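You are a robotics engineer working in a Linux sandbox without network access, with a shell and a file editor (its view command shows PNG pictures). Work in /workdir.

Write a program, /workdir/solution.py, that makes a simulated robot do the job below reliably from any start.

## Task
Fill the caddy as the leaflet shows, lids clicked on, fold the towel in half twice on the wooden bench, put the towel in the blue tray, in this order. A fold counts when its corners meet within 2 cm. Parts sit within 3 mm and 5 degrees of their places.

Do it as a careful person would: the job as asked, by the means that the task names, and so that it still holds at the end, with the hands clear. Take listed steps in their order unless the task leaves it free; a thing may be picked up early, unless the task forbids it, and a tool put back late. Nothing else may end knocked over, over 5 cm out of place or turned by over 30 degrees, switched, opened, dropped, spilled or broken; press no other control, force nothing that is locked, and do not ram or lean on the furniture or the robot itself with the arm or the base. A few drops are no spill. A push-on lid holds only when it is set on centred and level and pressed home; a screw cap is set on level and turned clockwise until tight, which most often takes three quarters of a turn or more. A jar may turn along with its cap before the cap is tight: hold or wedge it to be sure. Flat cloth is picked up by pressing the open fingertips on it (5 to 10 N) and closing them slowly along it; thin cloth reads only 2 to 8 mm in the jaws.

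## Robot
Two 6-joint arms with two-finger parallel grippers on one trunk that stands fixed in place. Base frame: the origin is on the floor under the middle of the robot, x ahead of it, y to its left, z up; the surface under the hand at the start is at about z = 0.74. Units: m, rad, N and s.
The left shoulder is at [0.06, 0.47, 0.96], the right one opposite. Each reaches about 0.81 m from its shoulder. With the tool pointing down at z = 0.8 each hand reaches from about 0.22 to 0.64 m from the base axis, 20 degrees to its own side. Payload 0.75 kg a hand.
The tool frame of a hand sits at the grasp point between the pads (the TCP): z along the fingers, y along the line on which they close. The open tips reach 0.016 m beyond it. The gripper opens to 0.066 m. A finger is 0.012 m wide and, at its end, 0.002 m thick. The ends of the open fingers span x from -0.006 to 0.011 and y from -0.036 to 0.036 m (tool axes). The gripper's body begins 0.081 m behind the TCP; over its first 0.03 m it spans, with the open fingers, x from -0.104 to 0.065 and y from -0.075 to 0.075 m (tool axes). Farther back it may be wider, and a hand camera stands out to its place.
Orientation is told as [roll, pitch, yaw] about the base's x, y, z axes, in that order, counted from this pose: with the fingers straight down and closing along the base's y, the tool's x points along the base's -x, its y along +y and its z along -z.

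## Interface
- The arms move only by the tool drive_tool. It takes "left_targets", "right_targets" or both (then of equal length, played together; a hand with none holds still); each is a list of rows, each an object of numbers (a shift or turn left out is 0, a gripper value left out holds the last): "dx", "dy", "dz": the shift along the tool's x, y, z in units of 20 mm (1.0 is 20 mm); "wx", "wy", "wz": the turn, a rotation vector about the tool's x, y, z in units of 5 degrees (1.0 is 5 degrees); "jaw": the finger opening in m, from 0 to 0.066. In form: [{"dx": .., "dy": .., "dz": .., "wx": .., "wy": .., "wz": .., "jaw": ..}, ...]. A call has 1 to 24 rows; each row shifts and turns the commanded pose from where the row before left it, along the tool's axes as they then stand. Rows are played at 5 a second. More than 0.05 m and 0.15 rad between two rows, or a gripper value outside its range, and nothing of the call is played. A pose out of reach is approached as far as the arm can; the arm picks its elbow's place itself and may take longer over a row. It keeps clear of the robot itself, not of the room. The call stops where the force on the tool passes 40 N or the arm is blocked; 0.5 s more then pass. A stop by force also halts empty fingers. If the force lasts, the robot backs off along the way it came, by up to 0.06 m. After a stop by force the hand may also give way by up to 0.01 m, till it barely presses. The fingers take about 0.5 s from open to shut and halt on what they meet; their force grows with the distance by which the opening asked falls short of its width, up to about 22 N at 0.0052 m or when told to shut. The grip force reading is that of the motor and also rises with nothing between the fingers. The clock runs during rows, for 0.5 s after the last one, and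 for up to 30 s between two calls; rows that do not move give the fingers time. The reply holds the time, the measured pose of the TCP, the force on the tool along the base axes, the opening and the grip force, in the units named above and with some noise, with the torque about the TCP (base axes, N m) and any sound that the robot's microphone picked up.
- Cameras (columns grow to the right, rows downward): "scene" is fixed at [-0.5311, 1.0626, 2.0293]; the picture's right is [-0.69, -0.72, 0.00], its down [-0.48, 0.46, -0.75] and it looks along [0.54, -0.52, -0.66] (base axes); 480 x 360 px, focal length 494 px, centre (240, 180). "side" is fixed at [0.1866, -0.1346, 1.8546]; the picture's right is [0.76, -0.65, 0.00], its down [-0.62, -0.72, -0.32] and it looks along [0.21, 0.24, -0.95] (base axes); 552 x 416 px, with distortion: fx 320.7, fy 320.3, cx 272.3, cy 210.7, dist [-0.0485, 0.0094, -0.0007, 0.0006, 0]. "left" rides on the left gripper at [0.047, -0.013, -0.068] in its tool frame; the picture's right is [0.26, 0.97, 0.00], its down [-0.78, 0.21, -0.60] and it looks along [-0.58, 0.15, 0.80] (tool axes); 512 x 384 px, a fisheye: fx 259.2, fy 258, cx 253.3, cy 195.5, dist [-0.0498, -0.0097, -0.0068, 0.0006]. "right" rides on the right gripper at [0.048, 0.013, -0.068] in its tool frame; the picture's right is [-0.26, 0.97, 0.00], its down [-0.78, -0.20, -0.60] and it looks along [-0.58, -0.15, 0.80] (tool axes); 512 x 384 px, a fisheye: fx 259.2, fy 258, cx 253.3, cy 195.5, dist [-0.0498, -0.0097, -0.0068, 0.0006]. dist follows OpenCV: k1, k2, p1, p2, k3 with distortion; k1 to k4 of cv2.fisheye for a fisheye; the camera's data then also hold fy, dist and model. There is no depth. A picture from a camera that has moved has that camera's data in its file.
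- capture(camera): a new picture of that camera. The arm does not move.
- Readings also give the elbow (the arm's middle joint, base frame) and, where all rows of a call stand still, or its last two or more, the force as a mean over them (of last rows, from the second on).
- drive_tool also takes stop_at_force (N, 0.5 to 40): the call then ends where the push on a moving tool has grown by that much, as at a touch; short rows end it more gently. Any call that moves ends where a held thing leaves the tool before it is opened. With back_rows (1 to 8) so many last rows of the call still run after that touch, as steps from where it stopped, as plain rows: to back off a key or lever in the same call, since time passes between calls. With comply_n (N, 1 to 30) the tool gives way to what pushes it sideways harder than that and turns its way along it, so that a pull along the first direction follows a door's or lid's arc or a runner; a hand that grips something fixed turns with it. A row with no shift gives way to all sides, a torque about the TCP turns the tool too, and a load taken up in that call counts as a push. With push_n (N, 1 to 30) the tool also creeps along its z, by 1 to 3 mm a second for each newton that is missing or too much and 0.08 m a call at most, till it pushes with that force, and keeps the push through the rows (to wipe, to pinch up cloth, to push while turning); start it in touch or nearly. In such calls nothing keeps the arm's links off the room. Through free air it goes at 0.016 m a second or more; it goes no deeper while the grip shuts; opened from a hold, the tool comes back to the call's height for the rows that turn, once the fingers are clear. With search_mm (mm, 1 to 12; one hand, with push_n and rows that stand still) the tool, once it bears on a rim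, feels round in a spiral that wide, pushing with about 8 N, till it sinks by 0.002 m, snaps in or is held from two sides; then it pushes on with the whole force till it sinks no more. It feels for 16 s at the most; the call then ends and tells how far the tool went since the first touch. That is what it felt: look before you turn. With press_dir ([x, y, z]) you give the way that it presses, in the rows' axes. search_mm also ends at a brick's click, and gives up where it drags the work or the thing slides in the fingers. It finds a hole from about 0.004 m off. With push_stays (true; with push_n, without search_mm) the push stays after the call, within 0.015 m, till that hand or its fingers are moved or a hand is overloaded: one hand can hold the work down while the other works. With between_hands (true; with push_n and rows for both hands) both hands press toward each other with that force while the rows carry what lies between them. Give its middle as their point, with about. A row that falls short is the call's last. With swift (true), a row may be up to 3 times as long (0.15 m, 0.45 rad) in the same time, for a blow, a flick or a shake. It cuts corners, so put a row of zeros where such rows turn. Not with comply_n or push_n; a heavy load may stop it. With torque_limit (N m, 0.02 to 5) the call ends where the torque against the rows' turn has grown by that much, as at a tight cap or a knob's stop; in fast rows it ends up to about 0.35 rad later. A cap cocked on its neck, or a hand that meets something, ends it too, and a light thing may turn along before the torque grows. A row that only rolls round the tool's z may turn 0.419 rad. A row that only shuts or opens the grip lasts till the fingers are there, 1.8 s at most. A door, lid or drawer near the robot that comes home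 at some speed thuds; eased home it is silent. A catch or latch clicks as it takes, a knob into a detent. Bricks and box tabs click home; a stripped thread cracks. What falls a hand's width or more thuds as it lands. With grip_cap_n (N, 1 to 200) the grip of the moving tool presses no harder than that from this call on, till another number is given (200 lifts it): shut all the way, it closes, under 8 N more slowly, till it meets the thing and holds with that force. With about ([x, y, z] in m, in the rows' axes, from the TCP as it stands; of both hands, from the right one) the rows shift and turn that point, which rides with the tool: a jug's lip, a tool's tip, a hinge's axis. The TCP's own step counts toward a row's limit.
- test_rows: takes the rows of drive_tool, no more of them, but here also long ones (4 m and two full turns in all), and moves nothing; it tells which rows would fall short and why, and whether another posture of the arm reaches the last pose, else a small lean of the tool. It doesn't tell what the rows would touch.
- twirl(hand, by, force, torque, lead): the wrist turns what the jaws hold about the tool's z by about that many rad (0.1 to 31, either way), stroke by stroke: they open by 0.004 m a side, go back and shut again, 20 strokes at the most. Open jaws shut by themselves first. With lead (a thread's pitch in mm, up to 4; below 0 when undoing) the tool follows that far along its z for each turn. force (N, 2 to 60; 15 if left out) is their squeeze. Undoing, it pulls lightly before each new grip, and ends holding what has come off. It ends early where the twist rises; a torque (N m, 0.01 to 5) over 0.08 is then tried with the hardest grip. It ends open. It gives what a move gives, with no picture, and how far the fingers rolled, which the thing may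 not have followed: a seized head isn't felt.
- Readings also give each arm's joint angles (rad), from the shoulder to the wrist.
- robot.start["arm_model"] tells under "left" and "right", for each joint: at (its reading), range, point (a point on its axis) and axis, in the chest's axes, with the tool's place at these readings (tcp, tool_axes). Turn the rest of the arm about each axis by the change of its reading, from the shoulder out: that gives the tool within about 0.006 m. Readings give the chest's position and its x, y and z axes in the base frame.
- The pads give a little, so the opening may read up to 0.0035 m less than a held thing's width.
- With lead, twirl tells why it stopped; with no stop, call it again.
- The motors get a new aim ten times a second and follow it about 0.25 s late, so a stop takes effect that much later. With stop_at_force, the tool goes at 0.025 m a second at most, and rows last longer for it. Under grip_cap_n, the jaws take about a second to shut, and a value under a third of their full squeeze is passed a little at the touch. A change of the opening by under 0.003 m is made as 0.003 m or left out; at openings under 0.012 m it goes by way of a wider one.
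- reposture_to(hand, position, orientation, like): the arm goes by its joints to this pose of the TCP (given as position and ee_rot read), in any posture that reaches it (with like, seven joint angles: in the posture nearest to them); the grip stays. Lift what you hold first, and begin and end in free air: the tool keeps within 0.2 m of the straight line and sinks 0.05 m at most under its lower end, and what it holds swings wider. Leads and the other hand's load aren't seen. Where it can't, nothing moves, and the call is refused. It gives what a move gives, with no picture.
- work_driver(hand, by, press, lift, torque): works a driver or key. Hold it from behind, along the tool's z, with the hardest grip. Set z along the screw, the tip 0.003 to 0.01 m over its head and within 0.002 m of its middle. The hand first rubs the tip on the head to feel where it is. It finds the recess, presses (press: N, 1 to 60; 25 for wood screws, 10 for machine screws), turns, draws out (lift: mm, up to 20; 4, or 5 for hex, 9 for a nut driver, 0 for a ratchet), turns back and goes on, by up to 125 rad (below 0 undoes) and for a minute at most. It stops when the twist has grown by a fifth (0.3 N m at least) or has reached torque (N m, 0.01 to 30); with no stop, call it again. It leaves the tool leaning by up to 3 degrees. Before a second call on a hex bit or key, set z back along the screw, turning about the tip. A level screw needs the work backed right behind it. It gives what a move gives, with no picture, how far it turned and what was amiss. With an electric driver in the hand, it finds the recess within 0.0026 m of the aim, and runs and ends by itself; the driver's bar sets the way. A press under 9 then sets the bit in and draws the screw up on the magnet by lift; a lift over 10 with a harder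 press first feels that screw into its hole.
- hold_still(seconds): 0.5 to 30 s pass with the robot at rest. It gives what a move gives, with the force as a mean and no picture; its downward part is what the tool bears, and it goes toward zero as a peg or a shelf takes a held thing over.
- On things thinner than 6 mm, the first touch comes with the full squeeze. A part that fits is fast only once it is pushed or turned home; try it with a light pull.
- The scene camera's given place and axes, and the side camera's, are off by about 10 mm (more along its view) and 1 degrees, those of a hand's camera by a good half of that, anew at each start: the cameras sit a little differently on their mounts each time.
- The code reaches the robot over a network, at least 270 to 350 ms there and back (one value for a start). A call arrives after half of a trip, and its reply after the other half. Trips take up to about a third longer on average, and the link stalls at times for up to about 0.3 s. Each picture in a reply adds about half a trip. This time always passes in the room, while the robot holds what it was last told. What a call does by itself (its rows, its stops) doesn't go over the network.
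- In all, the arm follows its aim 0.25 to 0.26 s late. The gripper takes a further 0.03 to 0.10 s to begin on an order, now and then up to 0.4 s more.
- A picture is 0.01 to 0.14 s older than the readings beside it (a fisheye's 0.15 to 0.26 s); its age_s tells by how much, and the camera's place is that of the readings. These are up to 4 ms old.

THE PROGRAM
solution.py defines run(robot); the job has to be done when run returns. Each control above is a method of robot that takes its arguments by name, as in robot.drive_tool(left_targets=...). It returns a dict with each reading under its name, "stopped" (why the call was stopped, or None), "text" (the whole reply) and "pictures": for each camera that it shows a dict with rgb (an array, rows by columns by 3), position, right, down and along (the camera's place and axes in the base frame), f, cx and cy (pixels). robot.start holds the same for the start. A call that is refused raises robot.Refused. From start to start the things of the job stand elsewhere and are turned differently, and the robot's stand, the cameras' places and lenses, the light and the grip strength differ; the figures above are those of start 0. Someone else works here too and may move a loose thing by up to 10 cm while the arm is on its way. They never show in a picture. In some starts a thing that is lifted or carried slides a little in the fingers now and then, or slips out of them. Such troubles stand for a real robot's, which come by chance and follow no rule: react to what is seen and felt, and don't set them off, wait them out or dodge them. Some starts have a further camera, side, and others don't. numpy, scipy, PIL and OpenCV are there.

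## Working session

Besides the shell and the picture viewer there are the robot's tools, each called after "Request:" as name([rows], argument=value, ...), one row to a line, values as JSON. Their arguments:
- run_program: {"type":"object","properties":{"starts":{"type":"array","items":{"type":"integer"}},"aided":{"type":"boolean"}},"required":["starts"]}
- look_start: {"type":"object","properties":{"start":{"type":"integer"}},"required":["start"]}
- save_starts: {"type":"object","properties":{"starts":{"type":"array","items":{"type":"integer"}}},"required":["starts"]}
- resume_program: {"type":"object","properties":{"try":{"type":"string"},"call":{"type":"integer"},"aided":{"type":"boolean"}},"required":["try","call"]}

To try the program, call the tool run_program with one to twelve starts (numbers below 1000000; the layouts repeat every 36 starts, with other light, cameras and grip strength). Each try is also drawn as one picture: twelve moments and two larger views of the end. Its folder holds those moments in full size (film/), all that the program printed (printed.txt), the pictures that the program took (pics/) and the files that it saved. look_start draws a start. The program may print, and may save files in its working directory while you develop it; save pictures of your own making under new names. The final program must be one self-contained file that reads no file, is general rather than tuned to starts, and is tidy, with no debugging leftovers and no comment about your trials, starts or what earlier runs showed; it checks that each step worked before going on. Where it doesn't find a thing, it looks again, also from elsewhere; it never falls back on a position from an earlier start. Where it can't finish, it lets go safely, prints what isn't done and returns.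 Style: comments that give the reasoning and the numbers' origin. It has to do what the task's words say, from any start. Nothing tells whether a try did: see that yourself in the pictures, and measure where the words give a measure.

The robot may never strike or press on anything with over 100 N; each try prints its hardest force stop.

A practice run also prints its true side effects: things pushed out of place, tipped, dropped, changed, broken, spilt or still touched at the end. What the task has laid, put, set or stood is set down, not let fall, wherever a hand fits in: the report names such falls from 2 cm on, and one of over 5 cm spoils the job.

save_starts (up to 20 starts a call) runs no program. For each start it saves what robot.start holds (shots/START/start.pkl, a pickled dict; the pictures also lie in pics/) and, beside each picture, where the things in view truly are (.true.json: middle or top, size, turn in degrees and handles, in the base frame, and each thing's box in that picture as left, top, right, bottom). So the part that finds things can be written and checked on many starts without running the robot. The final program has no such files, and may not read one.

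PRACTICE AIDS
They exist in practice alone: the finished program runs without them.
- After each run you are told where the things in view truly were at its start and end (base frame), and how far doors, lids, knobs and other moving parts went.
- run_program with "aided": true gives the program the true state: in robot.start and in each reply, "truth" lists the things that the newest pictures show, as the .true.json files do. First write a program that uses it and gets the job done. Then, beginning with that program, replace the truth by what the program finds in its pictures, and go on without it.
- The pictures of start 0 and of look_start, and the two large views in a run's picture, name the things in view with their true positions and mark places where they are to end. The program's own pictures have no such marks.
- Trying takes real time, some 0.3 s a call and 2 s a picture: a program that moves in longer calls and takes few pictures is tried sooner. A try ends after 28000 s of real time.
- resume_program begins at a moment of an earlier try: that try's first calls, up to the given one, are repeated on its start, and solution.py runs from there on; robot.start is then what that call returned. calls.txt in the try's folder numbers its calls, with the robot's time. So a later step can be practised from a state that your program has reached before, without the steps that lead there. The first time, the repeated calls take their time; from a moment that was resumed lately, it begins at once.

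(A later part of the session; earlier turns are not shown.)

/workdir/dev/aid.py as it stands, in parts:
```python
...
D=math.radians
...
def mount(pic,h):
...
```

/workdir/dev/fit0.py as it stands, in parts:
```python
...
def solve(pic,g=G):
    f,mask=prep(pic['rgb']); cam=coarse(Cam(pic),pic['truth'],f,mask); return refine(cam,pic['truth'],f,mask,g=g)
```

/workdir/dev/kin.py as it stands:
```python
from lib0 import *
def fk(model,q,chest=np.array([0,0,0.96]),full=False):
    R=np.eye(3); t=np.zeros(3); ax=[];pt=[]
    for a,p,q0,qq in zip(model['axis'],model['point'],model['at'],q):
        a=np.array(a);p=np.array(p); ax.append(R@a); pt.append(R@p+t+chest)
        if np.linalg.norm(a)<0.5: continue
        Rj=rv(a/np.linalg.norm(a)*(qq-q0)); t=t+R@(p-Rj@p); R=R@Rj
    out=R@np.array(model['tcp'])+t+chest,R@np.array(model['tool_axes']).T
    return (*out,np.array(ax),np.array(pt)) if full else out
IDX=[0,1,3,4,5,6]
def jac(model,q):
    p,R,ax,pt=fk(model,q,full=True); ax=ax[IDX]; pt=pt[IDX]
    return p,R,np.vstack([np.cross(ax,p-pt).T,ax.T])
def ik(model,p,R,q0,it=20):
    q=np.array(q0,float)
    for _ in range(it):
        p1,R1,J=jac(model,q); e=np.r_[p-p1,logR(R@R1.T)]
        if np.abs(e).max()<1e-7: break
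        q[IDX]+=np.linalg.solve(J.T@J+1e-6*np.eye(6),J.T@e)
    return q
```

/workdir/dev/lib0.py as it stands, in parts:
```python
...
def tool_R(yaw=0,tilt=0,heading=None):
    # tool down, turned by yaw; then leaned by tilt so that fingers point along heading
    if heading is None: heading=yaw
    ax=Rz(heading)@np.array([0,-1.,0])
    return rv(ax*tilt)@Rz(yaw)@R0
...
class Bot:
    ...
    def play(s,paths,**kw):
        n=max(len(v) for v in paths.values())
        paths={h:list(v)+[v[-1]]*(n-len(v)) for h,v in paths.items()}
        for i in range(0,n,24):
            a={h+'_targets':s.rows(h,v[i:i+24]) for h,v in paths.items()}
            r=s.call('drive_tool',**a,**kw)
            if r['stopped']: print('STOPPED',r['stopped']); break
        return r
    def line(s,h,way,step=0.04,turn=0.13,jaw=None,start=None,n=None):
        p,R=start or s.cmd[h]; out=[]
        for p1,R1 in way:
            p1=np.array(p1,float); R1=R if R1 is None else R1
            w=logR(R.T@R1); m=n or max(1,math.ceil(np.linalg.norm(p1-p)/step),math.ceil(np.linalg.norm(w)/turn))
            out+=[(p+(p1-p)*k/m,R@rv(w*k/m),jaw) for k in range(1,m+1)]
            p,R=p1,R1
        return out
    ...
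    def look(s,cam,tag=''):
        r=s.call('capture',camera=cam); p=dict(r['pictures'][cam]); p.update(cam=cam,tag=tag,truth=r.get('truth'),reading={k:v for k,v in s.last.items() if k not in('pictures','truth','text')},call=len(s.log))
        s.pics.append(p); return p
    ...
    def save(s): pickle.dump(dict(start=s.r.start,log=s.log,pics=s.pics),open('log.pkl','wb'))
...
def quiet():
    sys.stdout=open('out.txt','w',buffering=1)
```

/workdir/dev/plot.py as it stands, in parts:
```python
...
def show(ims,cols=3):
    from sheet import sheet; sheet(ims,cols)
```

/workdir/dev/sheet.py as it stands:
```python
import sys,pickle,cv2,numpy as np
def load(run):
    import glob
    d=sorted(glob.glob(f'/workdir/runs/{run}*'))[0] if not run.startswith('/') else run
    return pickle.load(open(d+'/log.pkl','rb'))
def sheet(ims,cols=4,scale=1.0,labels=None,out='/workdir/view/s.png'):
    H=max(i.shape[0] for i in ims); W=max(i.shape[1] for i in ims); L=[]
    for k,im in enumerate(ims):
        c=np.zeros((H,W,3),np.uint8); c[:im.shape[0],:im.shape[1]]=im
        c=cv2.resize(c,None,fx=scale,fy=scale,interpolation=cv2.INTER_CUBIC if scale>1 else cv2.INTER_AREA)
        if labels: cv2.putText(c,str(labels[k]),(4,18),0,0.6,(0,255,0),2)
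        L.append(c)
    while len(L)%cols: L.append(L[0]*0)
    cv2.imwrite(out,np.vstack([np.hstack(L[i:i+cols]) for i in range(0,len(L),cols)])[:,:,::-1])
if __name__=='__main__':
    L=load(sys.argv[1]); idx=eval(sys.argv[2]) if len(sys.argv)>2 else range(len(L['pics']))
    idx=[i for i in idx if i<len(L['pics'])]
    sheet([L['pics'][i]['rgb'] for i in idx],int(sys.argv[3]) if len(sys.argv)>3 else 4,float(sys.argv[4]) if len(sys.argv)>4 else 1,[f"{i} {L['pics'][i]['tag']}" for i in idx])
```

View /workdir/start0/pics/000_side.png

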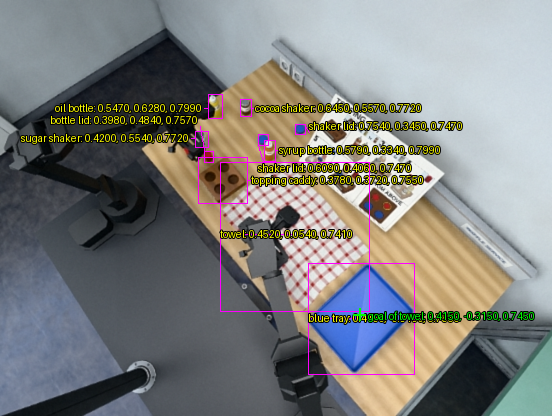

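View /workdir/start0/pics/000_scene.png

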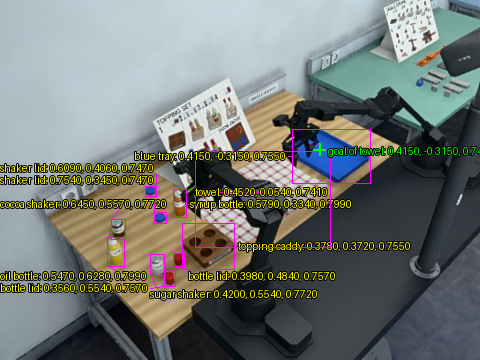

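```bash
cd /workdir; cat > solution.py <<'E'
import sys; sys.path.insert(0,'/workdir/dev')
from aid import *
def run(robot):
    quiet(); b=Bot(robot)
    V=[((0.28,0.22,1.06),-10,-10),((0.42,0.28,1.05),-60,0),((0.45,0.40,1.03),-90,10),((0.30,0.36,1.0),-45,0),((0.33,0.18,0.98),0,0),((0.45,0.22,1.0),30,0),((0.52,0.24,1.02),-110,-10),((0.33,0.25,1.05),-20,0)]
    try:
        for p,yaw,tilt in V:
            P={}
            for h,s in(('left',1),('right',-1)):
                P[h]=b.line(h,[(np.array(p)*[1,s,1],tool_R(D(yaw*s),D(tilt)))])
            b.play({h:v+[v[-1]]*2 for h,v in P.items()})
            for h in SH: b.show(h); b.look(h)
        b.look('scene')
    finally: b.save()
E
```

```text
(no output)
```

Request:
run_program(starts=[0,3,7,19,22,34], aided=true)

```text
start 0: the program ran to its end; ended at 33 s after 25 calls; force stops 0; side effects: none; picture: runs/010_start0/film.png
truly, at the start (base frame, m): topping caddy middle [0.378, 0.372, 0.755], turned -93.0 degrees; syrup bottle middle [0.579, 0.334, 0.799], turned -173.0 degrees; oil bottle middle [0.547, 0.628, 0.799], turned -78.0 degrees; sugar shaker middle [0.42, 0.554, 0.772], turned -99.0 degrees; cocoa shaker middle [0.645, 0.557, 0.772], turned 7.0 degrees; bottle lid middle [0.398, 0.484, 0.757], turned -155.0 degrees; bottle lid middle [0.356, 0.554, 0.757], turned 43.0 degrees; shaker lid middle [0.754, 0.345, 0.747], turned -170.0 degrees; shaker lid middle [0.609, 0.406, 0.747], turned -11.0 degrees; towel middle [0.452, 0.054, 0.741], its own corners [[0.286, -0.179, 0.741], [0.604, -0.183, 0.741], [0.611, 0.279, 0.741], [0.294, 0.282, 0.743]], 100% lying open; wooden bench top [0.56, 0.05, 0.74], turned -90.0 degrees; blue tray top [0.415, -0.315, 0.745],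 turned -90.0 degrees; blue tray middle [0.415, -0.315, 0.755], turned -90.0 degrees
truly, at the end (base frame, m): topping caddy middle [0.378, 0.372, 0.755], turned -93.0 degrees; syrup bottle middle [0.579, 0.334, 0.799], turned -173.0 degrees; oil bottle middle [0.547, 0.628, 0.799], turned -78.0 degrees; sugar shaker middle [0.42, 0.554, 0.772], turned -99.0 degrees; cocoa shaker middle [0.645, 0.557, 0.772], turned 7.0 degrees; bottle lid middle [0.398, 0.484, 0.757], turned -155.0 degrees; bottle lid middle [0.356, 0.554, 0.757], turned 43.0 degrees; shaker lid middle [0.754, 0.345, 0.747], turned -170.0 degrees; shaker lid middle [0.609, 0.406, 0.747], turned -11.0 degrees; towel middle [0.452, 0.054, 0.741], its own corners [[0.286, -0.179, 0.741], [0.604, -0.183, 0.741], [0.611, 0.279, 0.741], [0.294, 0.282, 0.743]], 100% lying open; wooden bench top [0.56, 0.05, 0.74], turned -90.0 degrees; blue tray top [0.415, -0.315, 0.745], turned -90.0 degrees; blue tray middle [0.415, -0.315, 0.755], turned -90.0 degrees

start 3: the program ran to its end; ended at 34 s after 25 calls; force stops 0; side effects: none; picture: runs/010_start3/film.png
truly, at the start (base frame, m): topping caddy middle [0.272, 0.323, 0.755], turned -91.0 degrees; syrup bottle middle [0.478, 0.332, 0.799], turned 111.0 degrees; oil bottle middle [0.569, 0.428, 0.799], turned 66.0 degrees; sugar shaker middle [0.389, 0.399, 0.772], turned 84.0 degrees; cocoa shaker middle [0.486, 0.532, 0.772], turned -131.0 degrees; bottle lid middle [0.453, 0.456, 0.757], turned 95.0 degrees; bottle lid middle [0.381, 0.471, 0.757], turned 12.0 degrees; shaker lid middle [0.383, 0.283, 0.747], turned -26.0 degrees; shaker lid middle [0.645, 0.349, 0.747], turned -134.0 degrees; towel middle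 [0.402, 0.004, 0.741], its own corners [[0.236, -0.229, 0.741], [0.554, -0.233, 0.741], [0.561, 0.229, 0.741], [0.244, 0.232, 0.743]], 100% lying open; wooden bench top [0.51, 0.0, 0.74], turned -90.0 degrees; blue tray top [0.365, -0.365, 0.745], turned -90.0 degrees; topping set leaflet middle [0.728, 0.064, 0.873], turned -96.0 degrees; blue tray middle [0.365, -0.365, 0.755], turned -90.0 degrees
truly, at the end (base frame, m): topping caddy middle [0.272, 0.323, 0.755], turned -91.0 degrees; syrup bottle middle [0.478, 0.332, 0.799], turned 111.0 degrees; oil bottle middle [0.569, 0.428, 0.799], turned 66.0 degrees; sugar shaker middle [0.389, 0.399, 0.772], turned 84.0 degrees; cocoa shaker middle [0.486, 0.532, 0.772], turned -131.0 degrees; bottle lid middle [0.453, 0.456, 0.757], turned 95.0 degrees; bottle lid middle [0.381, 0.471, 0.757], turned 12.0 degrees; shaker lid middle [0.383, 0.283, 0.747], turned -26.0 degrees; shaker lid middle [0.645, 0.349, 0.747], turned -134.0 degrees; towel middle [0.402, 0.004, 0.741], its own corners [[0.236, -0.229, 0.741], [0.554, -0.233, 0.741], [0.561, 0.229, 0.741], [0.244, 0.232, 0.743]], 100% lying open; wooden bench top [0.51, 0.0, 0.74], turned -90.0 degrees; blue tray top [0.365, -0.365, 0.745], turned -90.0 degrees; blue tray middle [0.365, -0.365, 0.755], turned -90.0 degrees

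start 7: the program ran to its end; ended at 34 s after 25 calls; force stops 0; side effects: none; picture: runs/010_start7/film.png
truly, at the start (base frame, m): topping caddy middle [0.368, 0.35, 0.755], turned -89.0 degrees; syrup bottle middle [0.695, 0.237, 0.799], turned 51.0 degrees; oil bottle middle [0.442, 0.468, 0.799], turned 106.0 degrees; sugar shaker middle [0.619, 0.446, 0.772], turned 172.0 degrees; cocoa shaker middle [0.533, 0.55, 0.772], turned -130.0 degrees; bottle lid middle [0.517, 0.3, 0.757], turned 62.0 degrees; bottle lid middle [0.556, 0.364, 0.757], turned 12.0 degrees; shaker lid middle [0.601, 0.284, 0.747], turned -30.0 degrees; shaker lid middle [0.609, 0.561, 0.747], turned 74.0 degrees; towel middle [0.532, -0.008, 0.741], its own corners [[0.365, -0.24, 0.741], [0.682, -0.246, 0.741], [0.692, 0.216, 0.741], [0.375, 0.221, 0.743]], 100% lying open; wooden bench top [0.61, 0.0, 0.74], turned -90.0 degrees; blue tray top [0.465, -0.365, 0.745], turned -90.0 degrees
truly, at the end (base frame, m): topping caddy middle [0.368, 0.35, 0.755], turned -89.0 degrees; syrup bottle middle [0.695, 0.237, 0.799], turned 51.0 degrees; oil bottle middle [0.442, 0.468, 0.799], turned 106.0 degrees; sugar shaker middle [0.619, 0.446, 0.772], turned 172.0 degrees; cocoa shaker middle [0.533, 0.55, 0.772], turned -130.0 degrees; bottle lid middle [0.517, 0.3, 0.757], turned 62.0 degrees; bottle lid middle [0.556, 0.364, 0.757], turned 12.0 degrees; shaker lid middle [0.601, 0.284, 0.747], turned -30.0 degrees; shaker lid middle [0.609, 0.561, 0.747], turned 74.0 degrees; towel middle [0.532, -0.008, 0.741], its own corners [[0.365, -0.24, 0.741], [0.682, -0.246, 0.741], [0.692, 0.216, 0.741], [0.375, 0.221, 0.743]], 100% lying open; wooden bench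 top [0.61, 0.0, 0.74], turned -90.0 degrees; blue tray top [0.465, -0.365, 0.745], turned -90.0 degrees; blue tray middle [0.465, -0.365, 0.755], turned -90.0 degrees

start 19: the program ran to its end; ended at 32 s after 25 calls; force stops 0; side effects: none; picture: runs/010_start19/film.png
truly, at the start (base frame, m): topping caddy middle [0.329, 0.375, 0.755], turned -96.0 degrees; syrup bottle middle [0.61, 0.355, 0.799], turned 179.0 degrees; oil bottle middle [0.757, 0.494, 0.799], turned -17.0 degrees; sugar shaker middle [0.678, 0.307, 0.772], turned 10.0 degrees; cocoa shaker middle [0.486, 0.392, 0.772], turned 5.0 degrees; bottle lid middle [0.662, 0.441, 0.757], turned 15.0 degrees; bottle lid middle [0.595, 0.446, 0.757], turned 157.0 degrees; shaker lid middle [0.301, 0.545, 0.747], turned 77.0 degrees; shaker lid middle [0.516, 0.494, 0.747], turned -96.0 degrees; towel middle [0.492, 0.062, 0.741], its own corners [[0.35, -0.186, 0.741], [0.666, -0.159, 0.741], [0.629, 0.301, 0.741], [0.313, 0.274, 0.743]], 100% lying open; wooden bench top [0.56, 0.05, 0.74], turned -90.0 degrees; blue tray top [0.415, -0.315, 0.745], turned -90.0 degrees; blue tray middle [0.415, -0.315, 0.755], turned -90.0 degrees; topping set leaflet middle [0.773, 0.015, 0.873], turned -84.0 degrees
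truly, at the end (base frame, m): topping caddy middle [0.329, 0.375, 0.755], turned -96.0 degrees; syrup bottle middle [0.61, 0.355, 0.799], turned 179.0 degrees; oil bottle middle [0.757, 0.494, 0.799], turned -17.0 degrees; sugar shaker middle [0.678, 0.307, 0.772], turned 10.0 degrees; cocoa shaker middle [0.486, 0.392, 0.772], turned 5.0 degrees; bottle lid middle [0.662, 0.441, 0.757], turned 15.0 degrees; bottle lid middle [0.595, 0.446, 0.757], turned 157.0 degrees; shaker lid middle [0.301, 0.545, 0.747], turned 77.0 degrees; shaker lid middle [0.516, 0.494, 0.747], turned -96.0 degrees; towel middle [0.492, 0.062, 0.741], its own corners [[0.35, -0.186, 0.741], [0.666, -0.159, 0.741], [0.629, 0.301, 0.741], [0.313, 0.274, 0.743]], 100% lying open; wooden bench top [0.56, 0.05, 0.74], turned -90.0 degrees; blue tray top [0.415, -0.315, 0.745], turned -90.0 degrees; blue tray middle [0.415, -0.315, 0.755], turned -90.0 degrees

start 22: the program ran to its end; ended at 34 s after 25 calls; force stops 0; side effects: none; picture: runs/010_start22/film.png
truly, at the start (base frame, m): topping caddy middle [0.393, 0.335, 0.755], turned -90.0 degrees; syrup bottle middle [0.577, 0.313, 0.799], turned 71.0 degrees; oil bottle middle [0.533, 0.416, 0.799], turned -102.0 degrees; sugar shaker middle [0.674, 0.29, 0.772], turned -31.0 degrees; cocoa shaker middle [0.591, 0.566, 0.772], turned 3.0 degrees; bottle lid middle [0.664, 0.438, 0.757], turned 148.0 degrees; bottle lid middle [0.5, 0.282, 0.757], turned -155.0 degrees; shaker lid middle [0.436, 0.478, 0.747], turned -43.0 degrees; shaker lid middle [0.329, 0.489, 0.747], turned 170.0 degrees; towel middle [0.547, 0.004, 0.741], its own corners [[0.371, -0.221, 0.741], [0.688, -0.239, 0.741], [0.717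, 0.22, 0.741], [0.401, 0.239, 0.743]], 100% lying open; wooden bench top [0.61, 0.0, 0.74], turned -90.0 degrees; blue tray top [0.465, -0.365, 0.745], turned -90.0 degrees
truly, at the end (base frame, m): topping caddy middle [0.393, 0.335, 0.755], turned -90.0 degrees; syrup bottle middle [0.577, 0.313, 0.799], turned 71.0 degrees; oil bottle middle [0.533, 0.416, 0.799], turned -102.0 degrees; sugar shaker middle [0.674, 0.29, 0.772], turned -31.0 degrees; cocoa shaker middle [0.591, 0.566, 0.772], turned 3.0 degrees; bottle lid middle [0.664, 0.438, 0.757], turned 148.0 degrees; bottle lid middle [0.5, 0.282, 0.757], turned -155.0 degrees; shaker lid middle [0.436, 0.478, 0.747], turned -43.0 degrees; shaker lid middle [0.329, 0.489, 0.747], turned 170.0 degrees; towel middle [0.547, 0.004, 0.741], its own corners [[0.371, -0.221, 0.741], [0.688, -0.239, 0.741], [0.717, 0.22, 0.741], [0.401, 0.239, 0.743]], 100% lying open; wooden bench top [0.61, 0.0, 0.74], turned -90.0 degrees; blue tray top [0.465, -0.365, 0.745], turned -90.0 degrees; blue tray middle [0.465, -0.365, 0.755], turned -90.0 degrees

start 34: the program ran to its end; ended at 33 s after 25 calls; force stops 0; side effects: none; picture: runs/010_start34/film.png
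truly, at the start (base frame, m): topping caddy middle [0.395, 0.346, 0.755], turned 76.0 degrees; syrup bottle middle [0.476, 0.505, 0.799], turned -70.0 degrees; oil bottle middle [0.538, 0.354, 0.799], turned -31.0 degrees; sugar shaker middle [0.375, 0.506, 0.772], turned -129.0 degrees; cocoa shaker middle [0.64, 0.266, 0.772], turned -133.0 degrees; bottle lid middle [0.552, 0.496, 0.757], turned -105.0 degrees; bottle lid middle [0.656, 0.453, 0.757], turned 50.0 degrees; shaker lid middle [0.558, 0.268, 0.747], turned -76.0 degrees; shaker lid middle [0.731, 0.332, 0.747], turned -95.0 degrees; towel middle [0.502, 0.004, 0.741], its own corners [[0.336, -0.229, 0.741], [0.654, -0.233, 0.741], [0.661, 0.229, 0.741], [0.344, 0.232, 0.743]], 100% lying open; wooden bench top [0.61, 0.0, 0.74], turned -90.0 degrees; blue tray top [0.465, -0.365, 0.745], turned -90.0 degrees; blue tray middle [0.465, -0.365, 0.755], turned -90.0 degrees
truly, at the end (base frame, m): topping caddy middle [0.395, 0.346, 0.755], turned 76.0 degrees; syrup bottle middle [0.476, 0.505, 0.799], turned -70.0 degrees; oil bottle middle [0.538, 0.354, 0.799], turned -31.0 degrees; sugar shaker middle [0.375, 0.506, 0.772], turned -129.0 degrees; cocoa shaker middle [0.64, 0.266, 0.772], turned -133.0 degrees; bottle lid middle [0.552, 0.496, 0.757], turned -105.0 degrees; bottle lid middle [0.656, 0.453, 0.757], turned 50.0 degrees; shaker lid middle [0.558, 0.268, 0.747], turned -76.0 degrees; shaker lid middle [0.731, 0.332, 0.747], turned -95.0 degrees; towel middle [0.502, 0.004, 0.741], its own corners [[0.336, -0.229, 0.741], [0.654, -0.233, 0.741], [0.661, 0.229, 0.741], [0.344, 0.232, 0.743]], 100% lying open; wooden bench top [0.61, 0.0, 0.74], turned -90.0 degrees; blue tray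 top [0.465, -0.365, 0.745], turned -90.0 degrees; blue tray middle [0.465, -0.365, 0.755], turned -90.0 degrees
```

```bash
cd /workdir; python3 dev/sheet.py 010_start22 'range(16)' 4 0.8; grep -c . runs/010_start22/out.txt; cut -c1-150 runs/010_start22/out.txt | head -8
```

```text
16
[1] t=2.7  left p=[0.2806 0.2235 1.0574] e=[ 0.6  3.5 -2.6] eR=[ 0.7 -0.3  0.1] F=[-4.1, 5.2, -3.2] jaw=0.066 g=0.1  
[2] t=2.7  right p=[ 0.2803 -0.2194  1.06  ] e=[0.3 0.6 0. ] eR=[ 0.3  0.1 -0.1] F=[5.0, 7.0, 2.5] jaw=0.066 g=0.1  
[4] t=6.5  left p=[0.4184 0.2805 1.0489] e=[-1.6  0.5 -1.1] eR=[ 0.6  0.2 -0. ] F=[-7.8, 3.7, -2.8] jaw=0.066 g=0.0  
[5] t=6.5  right p=[ 0.4166 -0.2839  1.0478] e=[-3.4 -3.9 -2.2] eR=[ 0.6  0.6 -0.3] F=[-7.6, -4.1, -3.0] jaw=0.066 g=0.1  
[7] t=10.0  left p=[0.4514 0.3974 1.0306] e=[ 1.4 -2.6  0.6] eR=[ 0.2 -0.1 -0.1] F=[2.2, -1.6, 1.8] jaw=0.066 g=0.1  
[8] t=10.0  right p=[ 0.4502 -0.4     1.0301] e=[0.2 0.  0.1] eR=[ 1.1 -0.1 -0.2] F=[2.5, 0.2, 2.4] jaw=0.066 g=0.1  
[10] t=13.9  left p=[0.3032 0.3603 1.    ] e=[3.2 0.3 0. ] eR=[ 0.2 -0.   0.2] F=[6.7, -1.6, 0.9] jaw=0.066 g=0.0  
[11] t=13.9  right p=[ 0.3006 -0.3597  1.0004] e=[0.6 0.3 0.4] eR=[ 1.3 -0.  -0. ] F=[5.3, 1.3, 1.9] jaw=0.066 g=0.1  
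```

View /workdir/view/s.png

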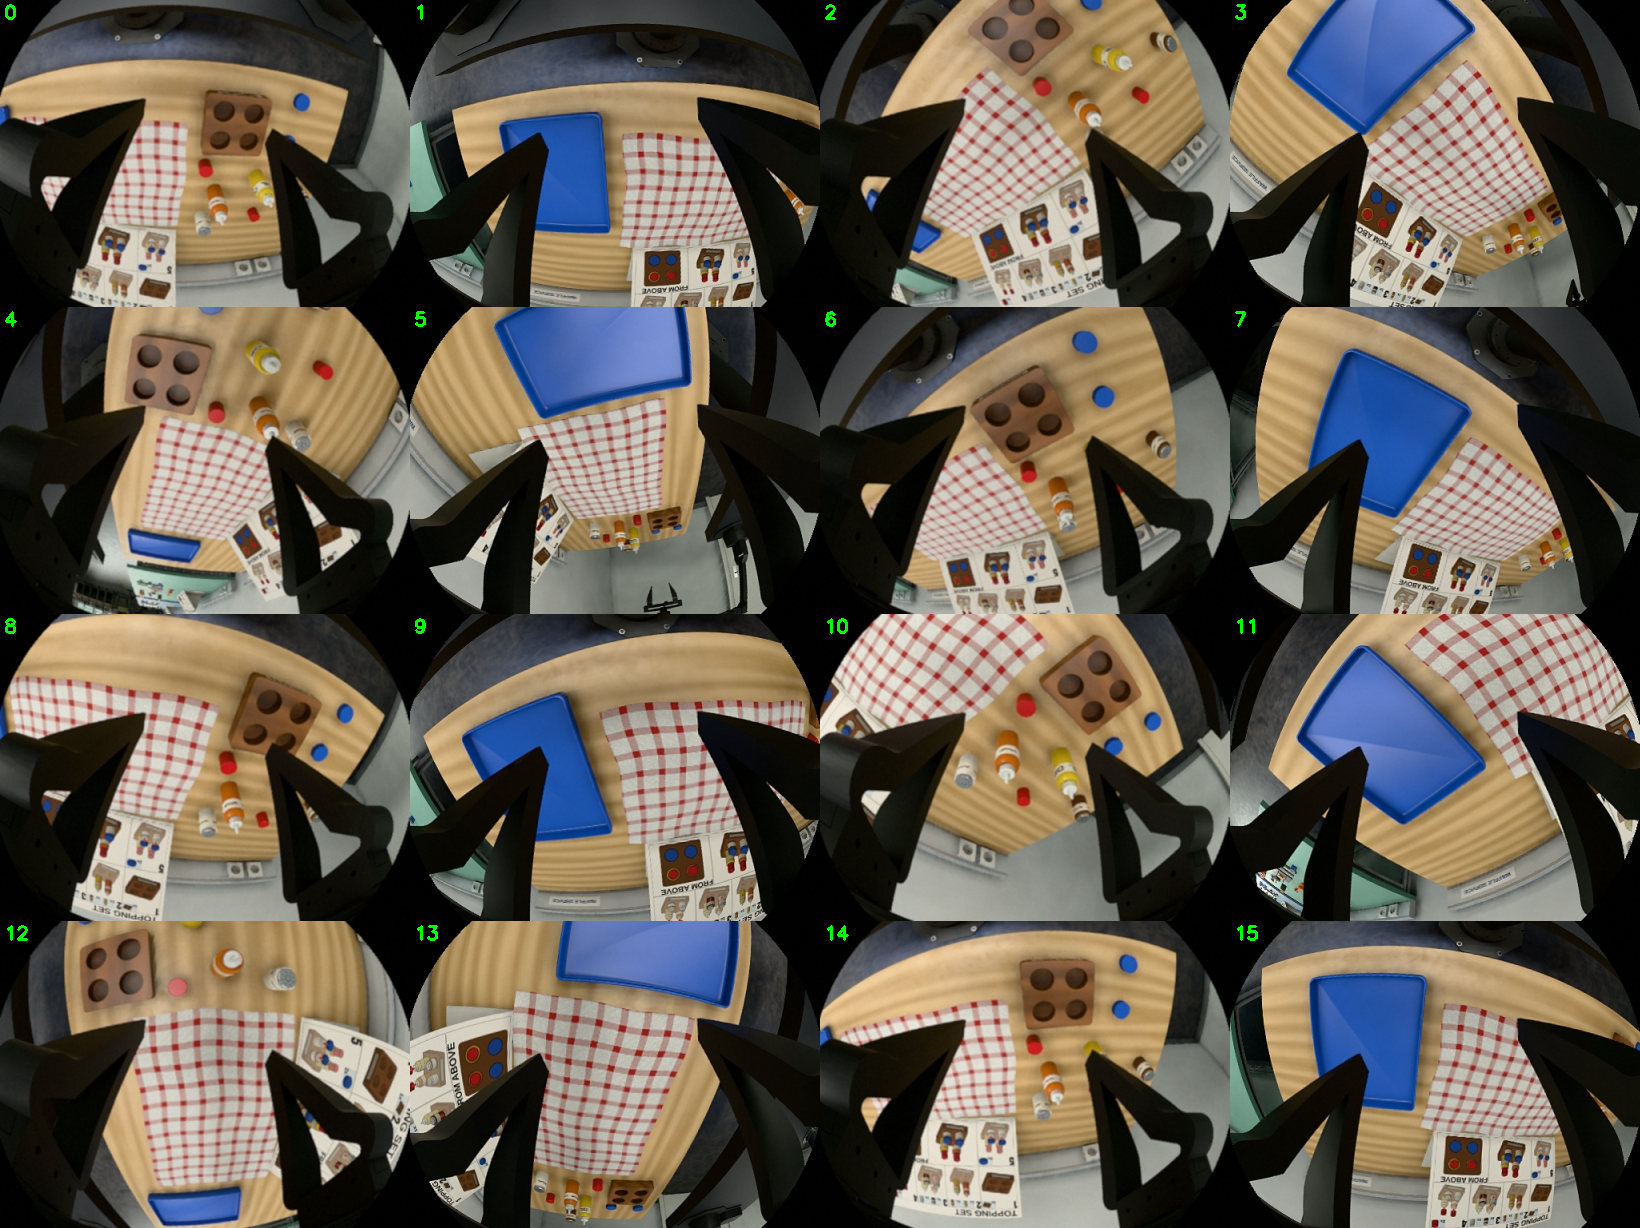

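```bash
mkdir -p /workdir/src; cd /workdir; cat > src/a_base.py <<'E'
import math

import cv2
import numpy as np
from scipy.optimize import least_squares
from scipy.spatial.transform import Rotation

DEG = math.pi / 180
UP = np.array([0.0, 0.0, 1.0])
BENCH_Z = 0.74
OPEN = 0.066    # widest opening of the jaws
TIP = 0.016     # the fingertips reach this far beyond the TCP
TOOL_DOWN = np.diag([-1.0, 1.0, -1.0])
SIDE = {'left': 1, 'right': -1}


class Trouble(Exception):
    """A step cannot be finished; the text says why."""


# ---------------------------------------------------------------- geometry

def turn(vector):
    return Rotation.from_rotvec(vector).as_matrix()


def turn_of(matrix):
    return Rotation.from_matrix(matrix).as_rotvec()


def about_z(angle):
    return turn(UP * angle)


def along(angle):
    return np.array([math.cos(angle), math.sin(angle), 0.0])


def angle_of(vector):
    return math.atan2(vector[1], vector[0])


def wrap(angle, period=2 * math.pi):
    return (angle + period / 2) % period - period / 2


def unit(vector):
    return vector / (np.linalg.norm(vector, axis=-1, keepdims=True) + 1e-12)


def at_height(point, z):
    return np.array([point[0], point[1], z])


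def tool_axes(yaw=0.0, lean=0.0, towards=None):
    """Fingers down and turned by yaw, then leaned so that they point towards that bearing."""
    towards = yaw if towards is None else towards
    return turn(np.cross(along(towards), UP) * lean) @ about_z(yaw) @ TOOL_DOWN


class Camera:
    """A hand camera (OpenCV's fisheye model) at a place."""

    def __init__(self, lens, position, axes):
        self.lens, self.position, self.axes = lens, position, axes
        self.focal = np.array([lens['f'], lens['fy']])
        self.centre = np.array([lens['cx'], lens['cy']])

    def moved(self, shift=0.0, twist=(0.0, 0.0, 0.0)):
        return Camera(self.lens, self.position + shift, turn(twist) @ self.axes)

    def _stretch(self, angle):
        square, k = np.minimum(angle, 1.35) ** 2, self.lens['dist']   # the series fails past 1.35 rad
        return 1 + square * (k[0] + square * (k[1] + square * (k[2] + square * k[3])))

    def project(self, points):
        local = (points - self.position) @ self.axes
        radius = np.hypot(local[..., 0], local[..., 1]) + 1e-12
        angle = np.arctan2(radius, local[..., 2])
        return local[..., :2] * (angle * self._stretch(angle) / radius)[..., None] * self.focal + self.centre

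    def rays(self, pixels):
        flat = (np.asarray(pixels, float) - self.centre) / self.focal
        angle = radius = np.linalg.norm(flat, axis=-1, keepdims=True) + 1e-12
        for _ in range(10):
            angle = radius / self._stretch(angle)
        return np.concatenate([flat * np.sin(angle) / radius, np.cos(angle)], -1) @ self.axes.T

    def on_plane(self, pixels, z=BENCH_Z):
        rays = self.rays(pixels)
        return self.position + rays * (z - self.position[2]) / np.minimum(rays[..., 2:], -1e-3)


def sample(image, pixels, border=cv2.BORDER_REPLICATE):
    """The image's values at these pixel places (any array of them), interpolated."""
    flat = np.asarray(pixels, np.float32).reshape(-1, 2)
    count = len(flat)
    rows = np.resize(flat, (count // 1000 + 1, 1000, 2))    # remap takes under 32767 a side
    values = cv2.remap(image, rows, None, cv2.INTER_LINEAR, borderMode=border)
    return values.reshape(-1, *image.shape[2:])[:count].reshape(pixels.shape[:-1] + image.shape[2:])


def fill_hull(mask, pixels, value=1):
    corners = np.round(np.clip(pixels, -3000, 3000) * 8).astype(np.int32).reshape(-1, 2)
    cv2.fillConvexPoly(mask, cv2.convexHull(corners), value, shift=3)


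def grow(mask, pixels):
    """The mask widened by so many pixels, or narrowed if the number is negative."""
    disc = cv2.getStructuringElement(cv2.MORPH_ELLIPSE, (2 * abs(pixels) + 1,) * 2)
    return (cv2.dilate if pixels > 0 else cv2.erode)(mask.astype(np.uint8), disc) > 0


# ---------------------------------------------------------------- the gripper as its own camera sees it

def finger_edges():
    """Points and directions along the outline of the open fingers' ends, and each one's side."""
    corners = np.array([[[8.61, 1, 16], [14.67, 14.03, -14]],       # mm, tool axes, from the pad's face;
                        [[8.61, 0, 16], [-1.31, 0, 16]],            # measured in the hand cameras' pictures
                        [[-1.31, 0, 16], [-11.78, 2.75, -14]]]) / 1000 + [0, OPEN / 2, 0]
    steps = np.linspace(0.15, 0.85, 9)[:, None]
    points = np.vstack([a + (b - a) * steps for a, b in corners])
    ways = np.repeat(unit(corners[:, 1] - corners[:, 0]) * [[-1], [1], [1]], len(steps), 0)
    mirror = [1, -1, 1]
    return np.vstack([points * mirror, points]), np.vstack([ways * mirror, ways]), np.repeat([-1, 1], len(points))


def find_mount(picture, side):
    """The camera's true place on the gripper (tool axes), from the black fingers' outline."""
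    axes = np.array([[0.256 * side, 0.967, 0], [-0.776, 0.205 * side, -0.596], [-0.576, 0.153 * side, 0.803]]).T
    told = Camera(picture, np.array([0.0475, -0.0126 * side, -0.0685]), Rotation.from_matrix(axes).as_matrix())
    light = cv2.GaussianBlur(picture['rgb'].astype(np.float32), (0, 0), 0.7).max(-1)
    points, ways, sides = finger_edges()

    def outline(x):
        camera = told.moved(x[:3], x[3:])
        pixels = camera.project(points)
        tangent = unit(camera.project(points + ways * 1e-3) - pixels)
        return pixels, tangent[:, ::-1] * [-1, 1] * sides[:, None]

    # Mounts are off by 5 mm or so, which is many pixels at this range: search a grid first.
    grid = np.mgrid[-20:21:2, -20:21:2, -24:25:3].reshape(3, -1).T / 1000
    normals = outline(np.zeros(6))[1][::2]
    pixels = told.project(points[::2] - grid[:, None])
    soft = np.log(cv2.GaussianBlur(light, (0, 0), 1.5) + 15)
    contrast = sample(soft, pixels + 4 * normals) - sample(soft, pixels - 4 * normals)
    x = np.r_[grid[np.argmax(contrast.sum(1))], 0, 0, 0]
    for span in (8, 4, 2):
        pixels, normals = outline(x)
        steps = np.arange(-span - 1.5, span + 1.51, 0.25)
        profile = sample(light, pixels[:, None] + normals[:, None] * steps[:, None])
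        rise = (profile[:, 6:] - profile[:, :-6]) / (profile[:, :-6] + 60) ** 0.3
        found = pixels + normals * steps[3:-3][np.argmax(rise, 1), None]
        x = least_squares(lambda x: np.r_[((outline(x)[0] - found) * normals).sum(1), x[:3] * 43, x[3:] * 250],
                          x, loss='soft_l1', x_scale=1e-3).x
    return told.moved(x[:3], x[3:])
E
cat > dev/m1.py <<'E'
import sys; sys.path[:0]=['/workdir/src','/workdir/dev']
from a_base import *
from sheet import *
import aid
ims=[]
def slabs(jaw):
    # z, x0, x1, y0, y1
    S=np.array([[16,-1.5,8.7,0,1.5],[-14,-12,14.8,0,14.2],[-40,-21,21,0,26],[-70,-30,27,-3,40]])/1000
    return np.array([[[x,y+jaw/2,z] for x in(x0,x1) for y in(y0,y1)] for z,x0,x1,y0,y1 in S])
for run,idx in(('010_start22',(12,13)),('008_start108',(6,8,12,16))):
    L=load(run)
    for i in idx:
        p=L['pics'][i]; h=p['cam']; c=find_mount(L['start']['pictures'][h],SIDE[h]); print(c.position,aid.mount(L['start']['pictures'][h],h)[0])
        jaw=p['reading'][h+'_opening']; S=slabs(jaw); m=np.zeros(p['rgb'].shape[:2],np.uint8)
        for s in(1,-1):
            for k in range(len(S)-1):
                for t in np.linspace(0,1,5)[:-1]:
                    fill_hull(m,c.project(np.vstack([S[k]+(S[k+1]-S[k])*t,S[k]+(S[k+1]-S[k])*(t+.25)])*[1,s,1]))
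        im=(255*(p['rgb']/255.)**0.55).astype(np.uint8); cs,_=cv2.findContours(m,cv2.RETR_LIST,cv2.CHAIN_APPROX_NONE); cv2.drawContours(im,cs,-1,(0,255,0)); ims.append(im)
sheet(ims,3)
E
python3 dev/m1.py
```

```text
[ 0.048  -0.015  -0.0758] [ 0.0479 -0.015  -0.0759]
[ 0.0408  0.0078 -0.057 ] [ 0.0408  0.0076 -0.0571]
[ 0.0593 -0.015  -0.0673] [ 0.0593 -0.0151 -0.0673]
[ 0.0593 -0.015  -0.0673] [ 0.0593 -0.0151 -0.0673]
[ 0.0593 -0.015  -0.0673] [ 0.0593 -0.0151 -0.0673]
[ 0.0593 -0.015  -0.0673] [ 0.0593 -0.0151 -0.0673]
```

View /workdir/view/s.png

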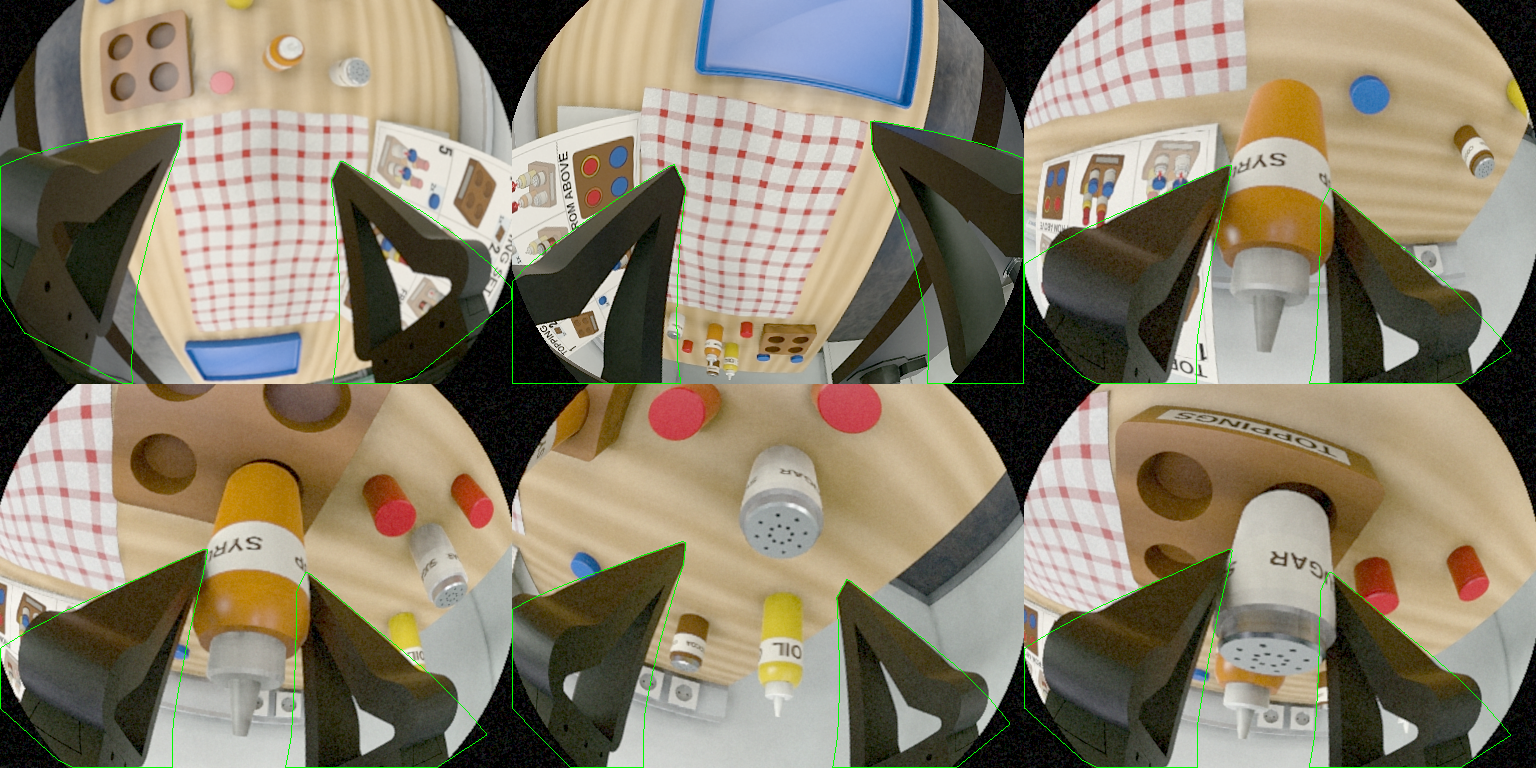

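```bash
cd /workdir; python3 - <<'E'
import re
s=open('src/a_base.py').read()
s=s.replace('''def turn(vector):
    return Rotation.from_rotvec(vector).as_matrix()
''','''def turn(vector):
    return cv2.Rodrigues(np.array(vector, float))[0]
''')
s+='''

# Sections through a finger from its tip back: z, x from and to, y from and to (mm, from the pad's face).
FINGER = np.array([[16, -1.5, 8.7, 0, 1.5], [-14, -12, 14.8, 2, 14.2], [-42, -21, 25, 5, 29], [-70, -30, 27, 8, 40]])


def finger_sections(opening):
    """Corners of the sections of both fingers (finger, section, corner, xyz) in tool axes."""
    one = np.array([[[x, y + opening * 500, z] for x in (x0, x1) for y in (y0, y1)] for z, x0, x1, y0, y1 in FINGER])
    return np.array([one, one * [1, -1, 1]]) / 1000


def hidden_pixels(mount, opening, shape):
    """Where a hand camera sees its own fingers, or nothing as the lens's circle ends."""
    mask = np.zeros(shape, np.uint8)
    for finger in finger_sections(opening):
        for a, b in zip(finger, finger[1:]):
            for t in (0, 0.25, 0.5, 0.75):
                fill_hull(mask, mount.project(np.vstack([a + (b - a) * t, a + (b - a) * (t + 0.25)])))
    rows, columns = np.indices(shape)
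    return (mask > 0) | (np.hypot(columns - mount.centre[0], rows - mount.centre[1]) > 0.96 * mount.focal[0])


# ---------------------------------------------------------------- the arms

class Arm:
    """One arm: its kinematics, its last readings and what is known about their error."""

    def __init__(self, name, start):
        self.name, self.side = name, SIDE[name]
        self.shoulder = np.array([0.06, 0.47 * self.side, 0.96])
        model = start['arm_model'][name]
        self.real = [i for i, axis in enumerate(model['axis']) if np.linalg.norm(axis) > 0.5]   # one is a dummy
        self.joint_axes, self.joint_points, self.zero, self.limits = (
            np.array(model[key], float)[self.real] for key in ('axis', 'point', 'at', 'range'))
        chest = np.array(start['chest position'])
        self.joint_points += chest
        self.tool = np.array(model['tcp']) + chest, Rotation.from_matrix(np.array(model['tool_axes']).T).as_matrix()
        self.mount = find_mount(start['pictures'][name], self.side)
        self.wrist_error = np.zeros(3)
        self.wood = WOOD
        self.read(start)
        self.command, self.jaw = self.reading, OPEN

    def read(self, reply):
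        def value(key):
            return np.array(reply[f'{self.name}_{key}'], float)
        self.reading = value('position'), Rotation.from_euler('xyz', value('ee_rot')).as_matrix() @ TOOL_DOWN
        self.joints, self.force = value('joint angles')[self.real], value('contact_force')
        self.opening = float(value('opening'))

    def forward(self, joints):
        """The tool's position, axes and Jacobian at these joint angles."""
        axes, shift, spins, pivots = np.eye(3), np.zeros(3), [], []
        for axis, point, angle in zip(self.joint_axes, self.joint_points, joints - self.zero):
            spins.append(axes @ axis)
            pivots.append(axes @ point + shift)
            step = turn(axis * angle)
            shift, axes = shift + axes @ (point - step @ point), axes @ step
        position = axes @ self.tool[0] + shift
        return position, axes @ self.tool[1], np.vstack([np.cross(spins, position - pivots).T, np.array(spins).T])

    def inverse(self, position, axes, joints):
        """Joint angles near the given ones for this pose, and whether they reach it."""
        for _ in range(30):
            here, facing, jacobian = self.forward(joints)
            error = np.r_[position - here, turn_of(axes @ facing.T)]
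            if np.abs(error).max() < 2e-5:
                return joints, True
            step = np.linalg.solve(jacobian.T @ jacobian + 1e-5 * np.eye(6), jacobian.T @ error)
            joints = joints + step / max(1.0, np.abs(step).max() / 0.4)
        return joints, False

    def skew(self, joints, wrist_error):
        """The turn from the read to the true tool axes. It acts like offsets of the three wrist joints."""
        return self.forward(joints + np.r_[0, 0, 0, wrist_error])[1] @ self.forward(joints)[1].T

    @property
    def position(self):
        return self.reading[0]

    @property
    def axes(self):
        return self.skew(self.joints, self.wrist_error) @ self.reading[1]


# ---------------------------------------------------------------- pictures

# Colours are kept as log(R/G), log(B/G) and mean log brightness. Taken relative to the bench's wood,
# they don't depend on the light or on the camera's colour cast.
WOOD = np.array([0.19, -0.39, 4.94])


class View:
    """A hand camera's picture with the arm's state at that moment."""

    def __init__(self, arm, picture):
        self.arm, self.joints, self.reading, self.opening = arm, arm.joints, arm.reading, arm.opening
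        self.rgb = picture['rgb']
        self.hidden = hidden_pixels(arm.mount, arm.opening, self.rgb.shape[:2])
        self.place(arm.axes)
        logs = np.log(cv2.GaussianBlur(self.rgb.astype(np.float32), (0, 0), 0.8) + 8)
        colours = np.dstack([logs[..., 0] - logs[..., 1], logs[..., 2] - logs[..., 1], logs.mean(-1)])
        self.wood = arm.wood
        for width in (1.5, 1.0, 0.7):
            near = colours[(np.abs(colours - self.wood) < np.array([0.09, 0.15, 0.45]) * width).all(-1) & ~self.hidden]
            if len(near) > 3000:
                self.wood = np.median(near, 0)
        self.tint = (colours - self.wood).astype(np.float32)

    def place(self, axes):
        self.axes = axes
        mount = self.arm.mount
        self.camera = Camera(mount.lens, self.reading[0] + axes @ mount.position, axes @ mount.axes)

    def is_wood(self):
        red, blue, light = np.moveaxis(self.tint, -1, 0)
        return (np.abs(red) < 0.085) & (np.abs(blue) < 0.17) & (np.abs(light) < 0.6) & ~self.hidden
'''
open('src/a_base.py','w').write(s)
E
cat > dev/rp.py <<'E'
# replay helpers: build arms and views from a saved log
import sys; sys.path[:0]=['/workdir/src','/workdir/dev']
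from sheet import *
import numpy as np, glob
np.set_printoptions(precision=4, suppress=True, linewidth=200)
G={}
for f in sorted(glob.glob('/workdir/src/[a-z]_*.py')): exec(compile(open(f).read(),f,'exec'),G)
globals().update({k:v for k,v in G.items() if not k.startswith('__')})
def arms_of(L): return {h:Arm(h,L['start']) for h in SIDE}
def view_of(arms,p):
    a=arms[p['cam']]; a.read(p['reading']); v=View(a,p); v.truth=p.get('truth'); v.tag=p.get('tag'); return v
def th(T,name): return [t for t in T if t['name']==name]
def rect(v,x0=0.1,x1=0.9,y0=-0.7,y1=0.75,res=0.002,z=0.74,img=None,cam=None):
    X,Y=np.meshgrid(np.arange(x1,x0,-res),np.arange(y1,y0,-res),indexing='ij')
    uv=(cam or v.camera).project(np.dstack([X,Y,X*0+z])); return sample(v.rgb if img is None else img,uv,cv2.BORDER_CONSTANT)
E
cat > dev/w1.py <<'E'
from rp import *
ims=[]
for s in(0,3,7,19,34):
    L=load(f'010_start{s}'); A=arms_of(L); W=[]
    for i,p in enumerate(L['pics'][:16]):
        v=view_of(A,p); W.append(v.wood)
        if i in(0,5,12,15) and s in(0,7,34):
            im=v.rgb.copy(); m=v.is_wood(); im[m]=im[m]*[.3,1,.3]; im[v.hidden]=im[v.hidden]//2+np.array([0,0,80],np.uint8); ims.append(im)
    W=np.array(W); print(s,W[::2].mean(0),W[::2].std(0),W[1::2].mean(0),W[1::2].std(0))
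sheet(ims,4,0.8)
E
python3 dev/w1.py
```

```text
0 [ 0.1673 -0.3302  4.7976] [0.0021 0.0074 0.0293] [ 0.1599 -0.2951  5.188 ] [0.0029 0.0098 0.0298]
3 [ 0.1894 -0.3848  4.9606] [0.0042 0.0127 0.0424] [ 0.2484 -0.4035  5.0036] [0.0022 0.0081 0.0448]
7 [ 0.1859 -0.3267  5.1337] [0.0031 0.0148 0.033 ] [ 0.174  -0.3337  5.0138] [0.0054 0.0178 0.0564]
19 [ 0.1815 -0.3839  4.8487] [0.0043 0.0163 0.0625] [ 0.1984 -0.3882  4.9195] [0.0035 0.0138 0.0451]
34 [ 0.207  -0.4305  4.9782] [0.0025 0.0117 0.0118] [ 0.2072 -0.4094  5.0239] [0.0044 0.018  0.0561]
```

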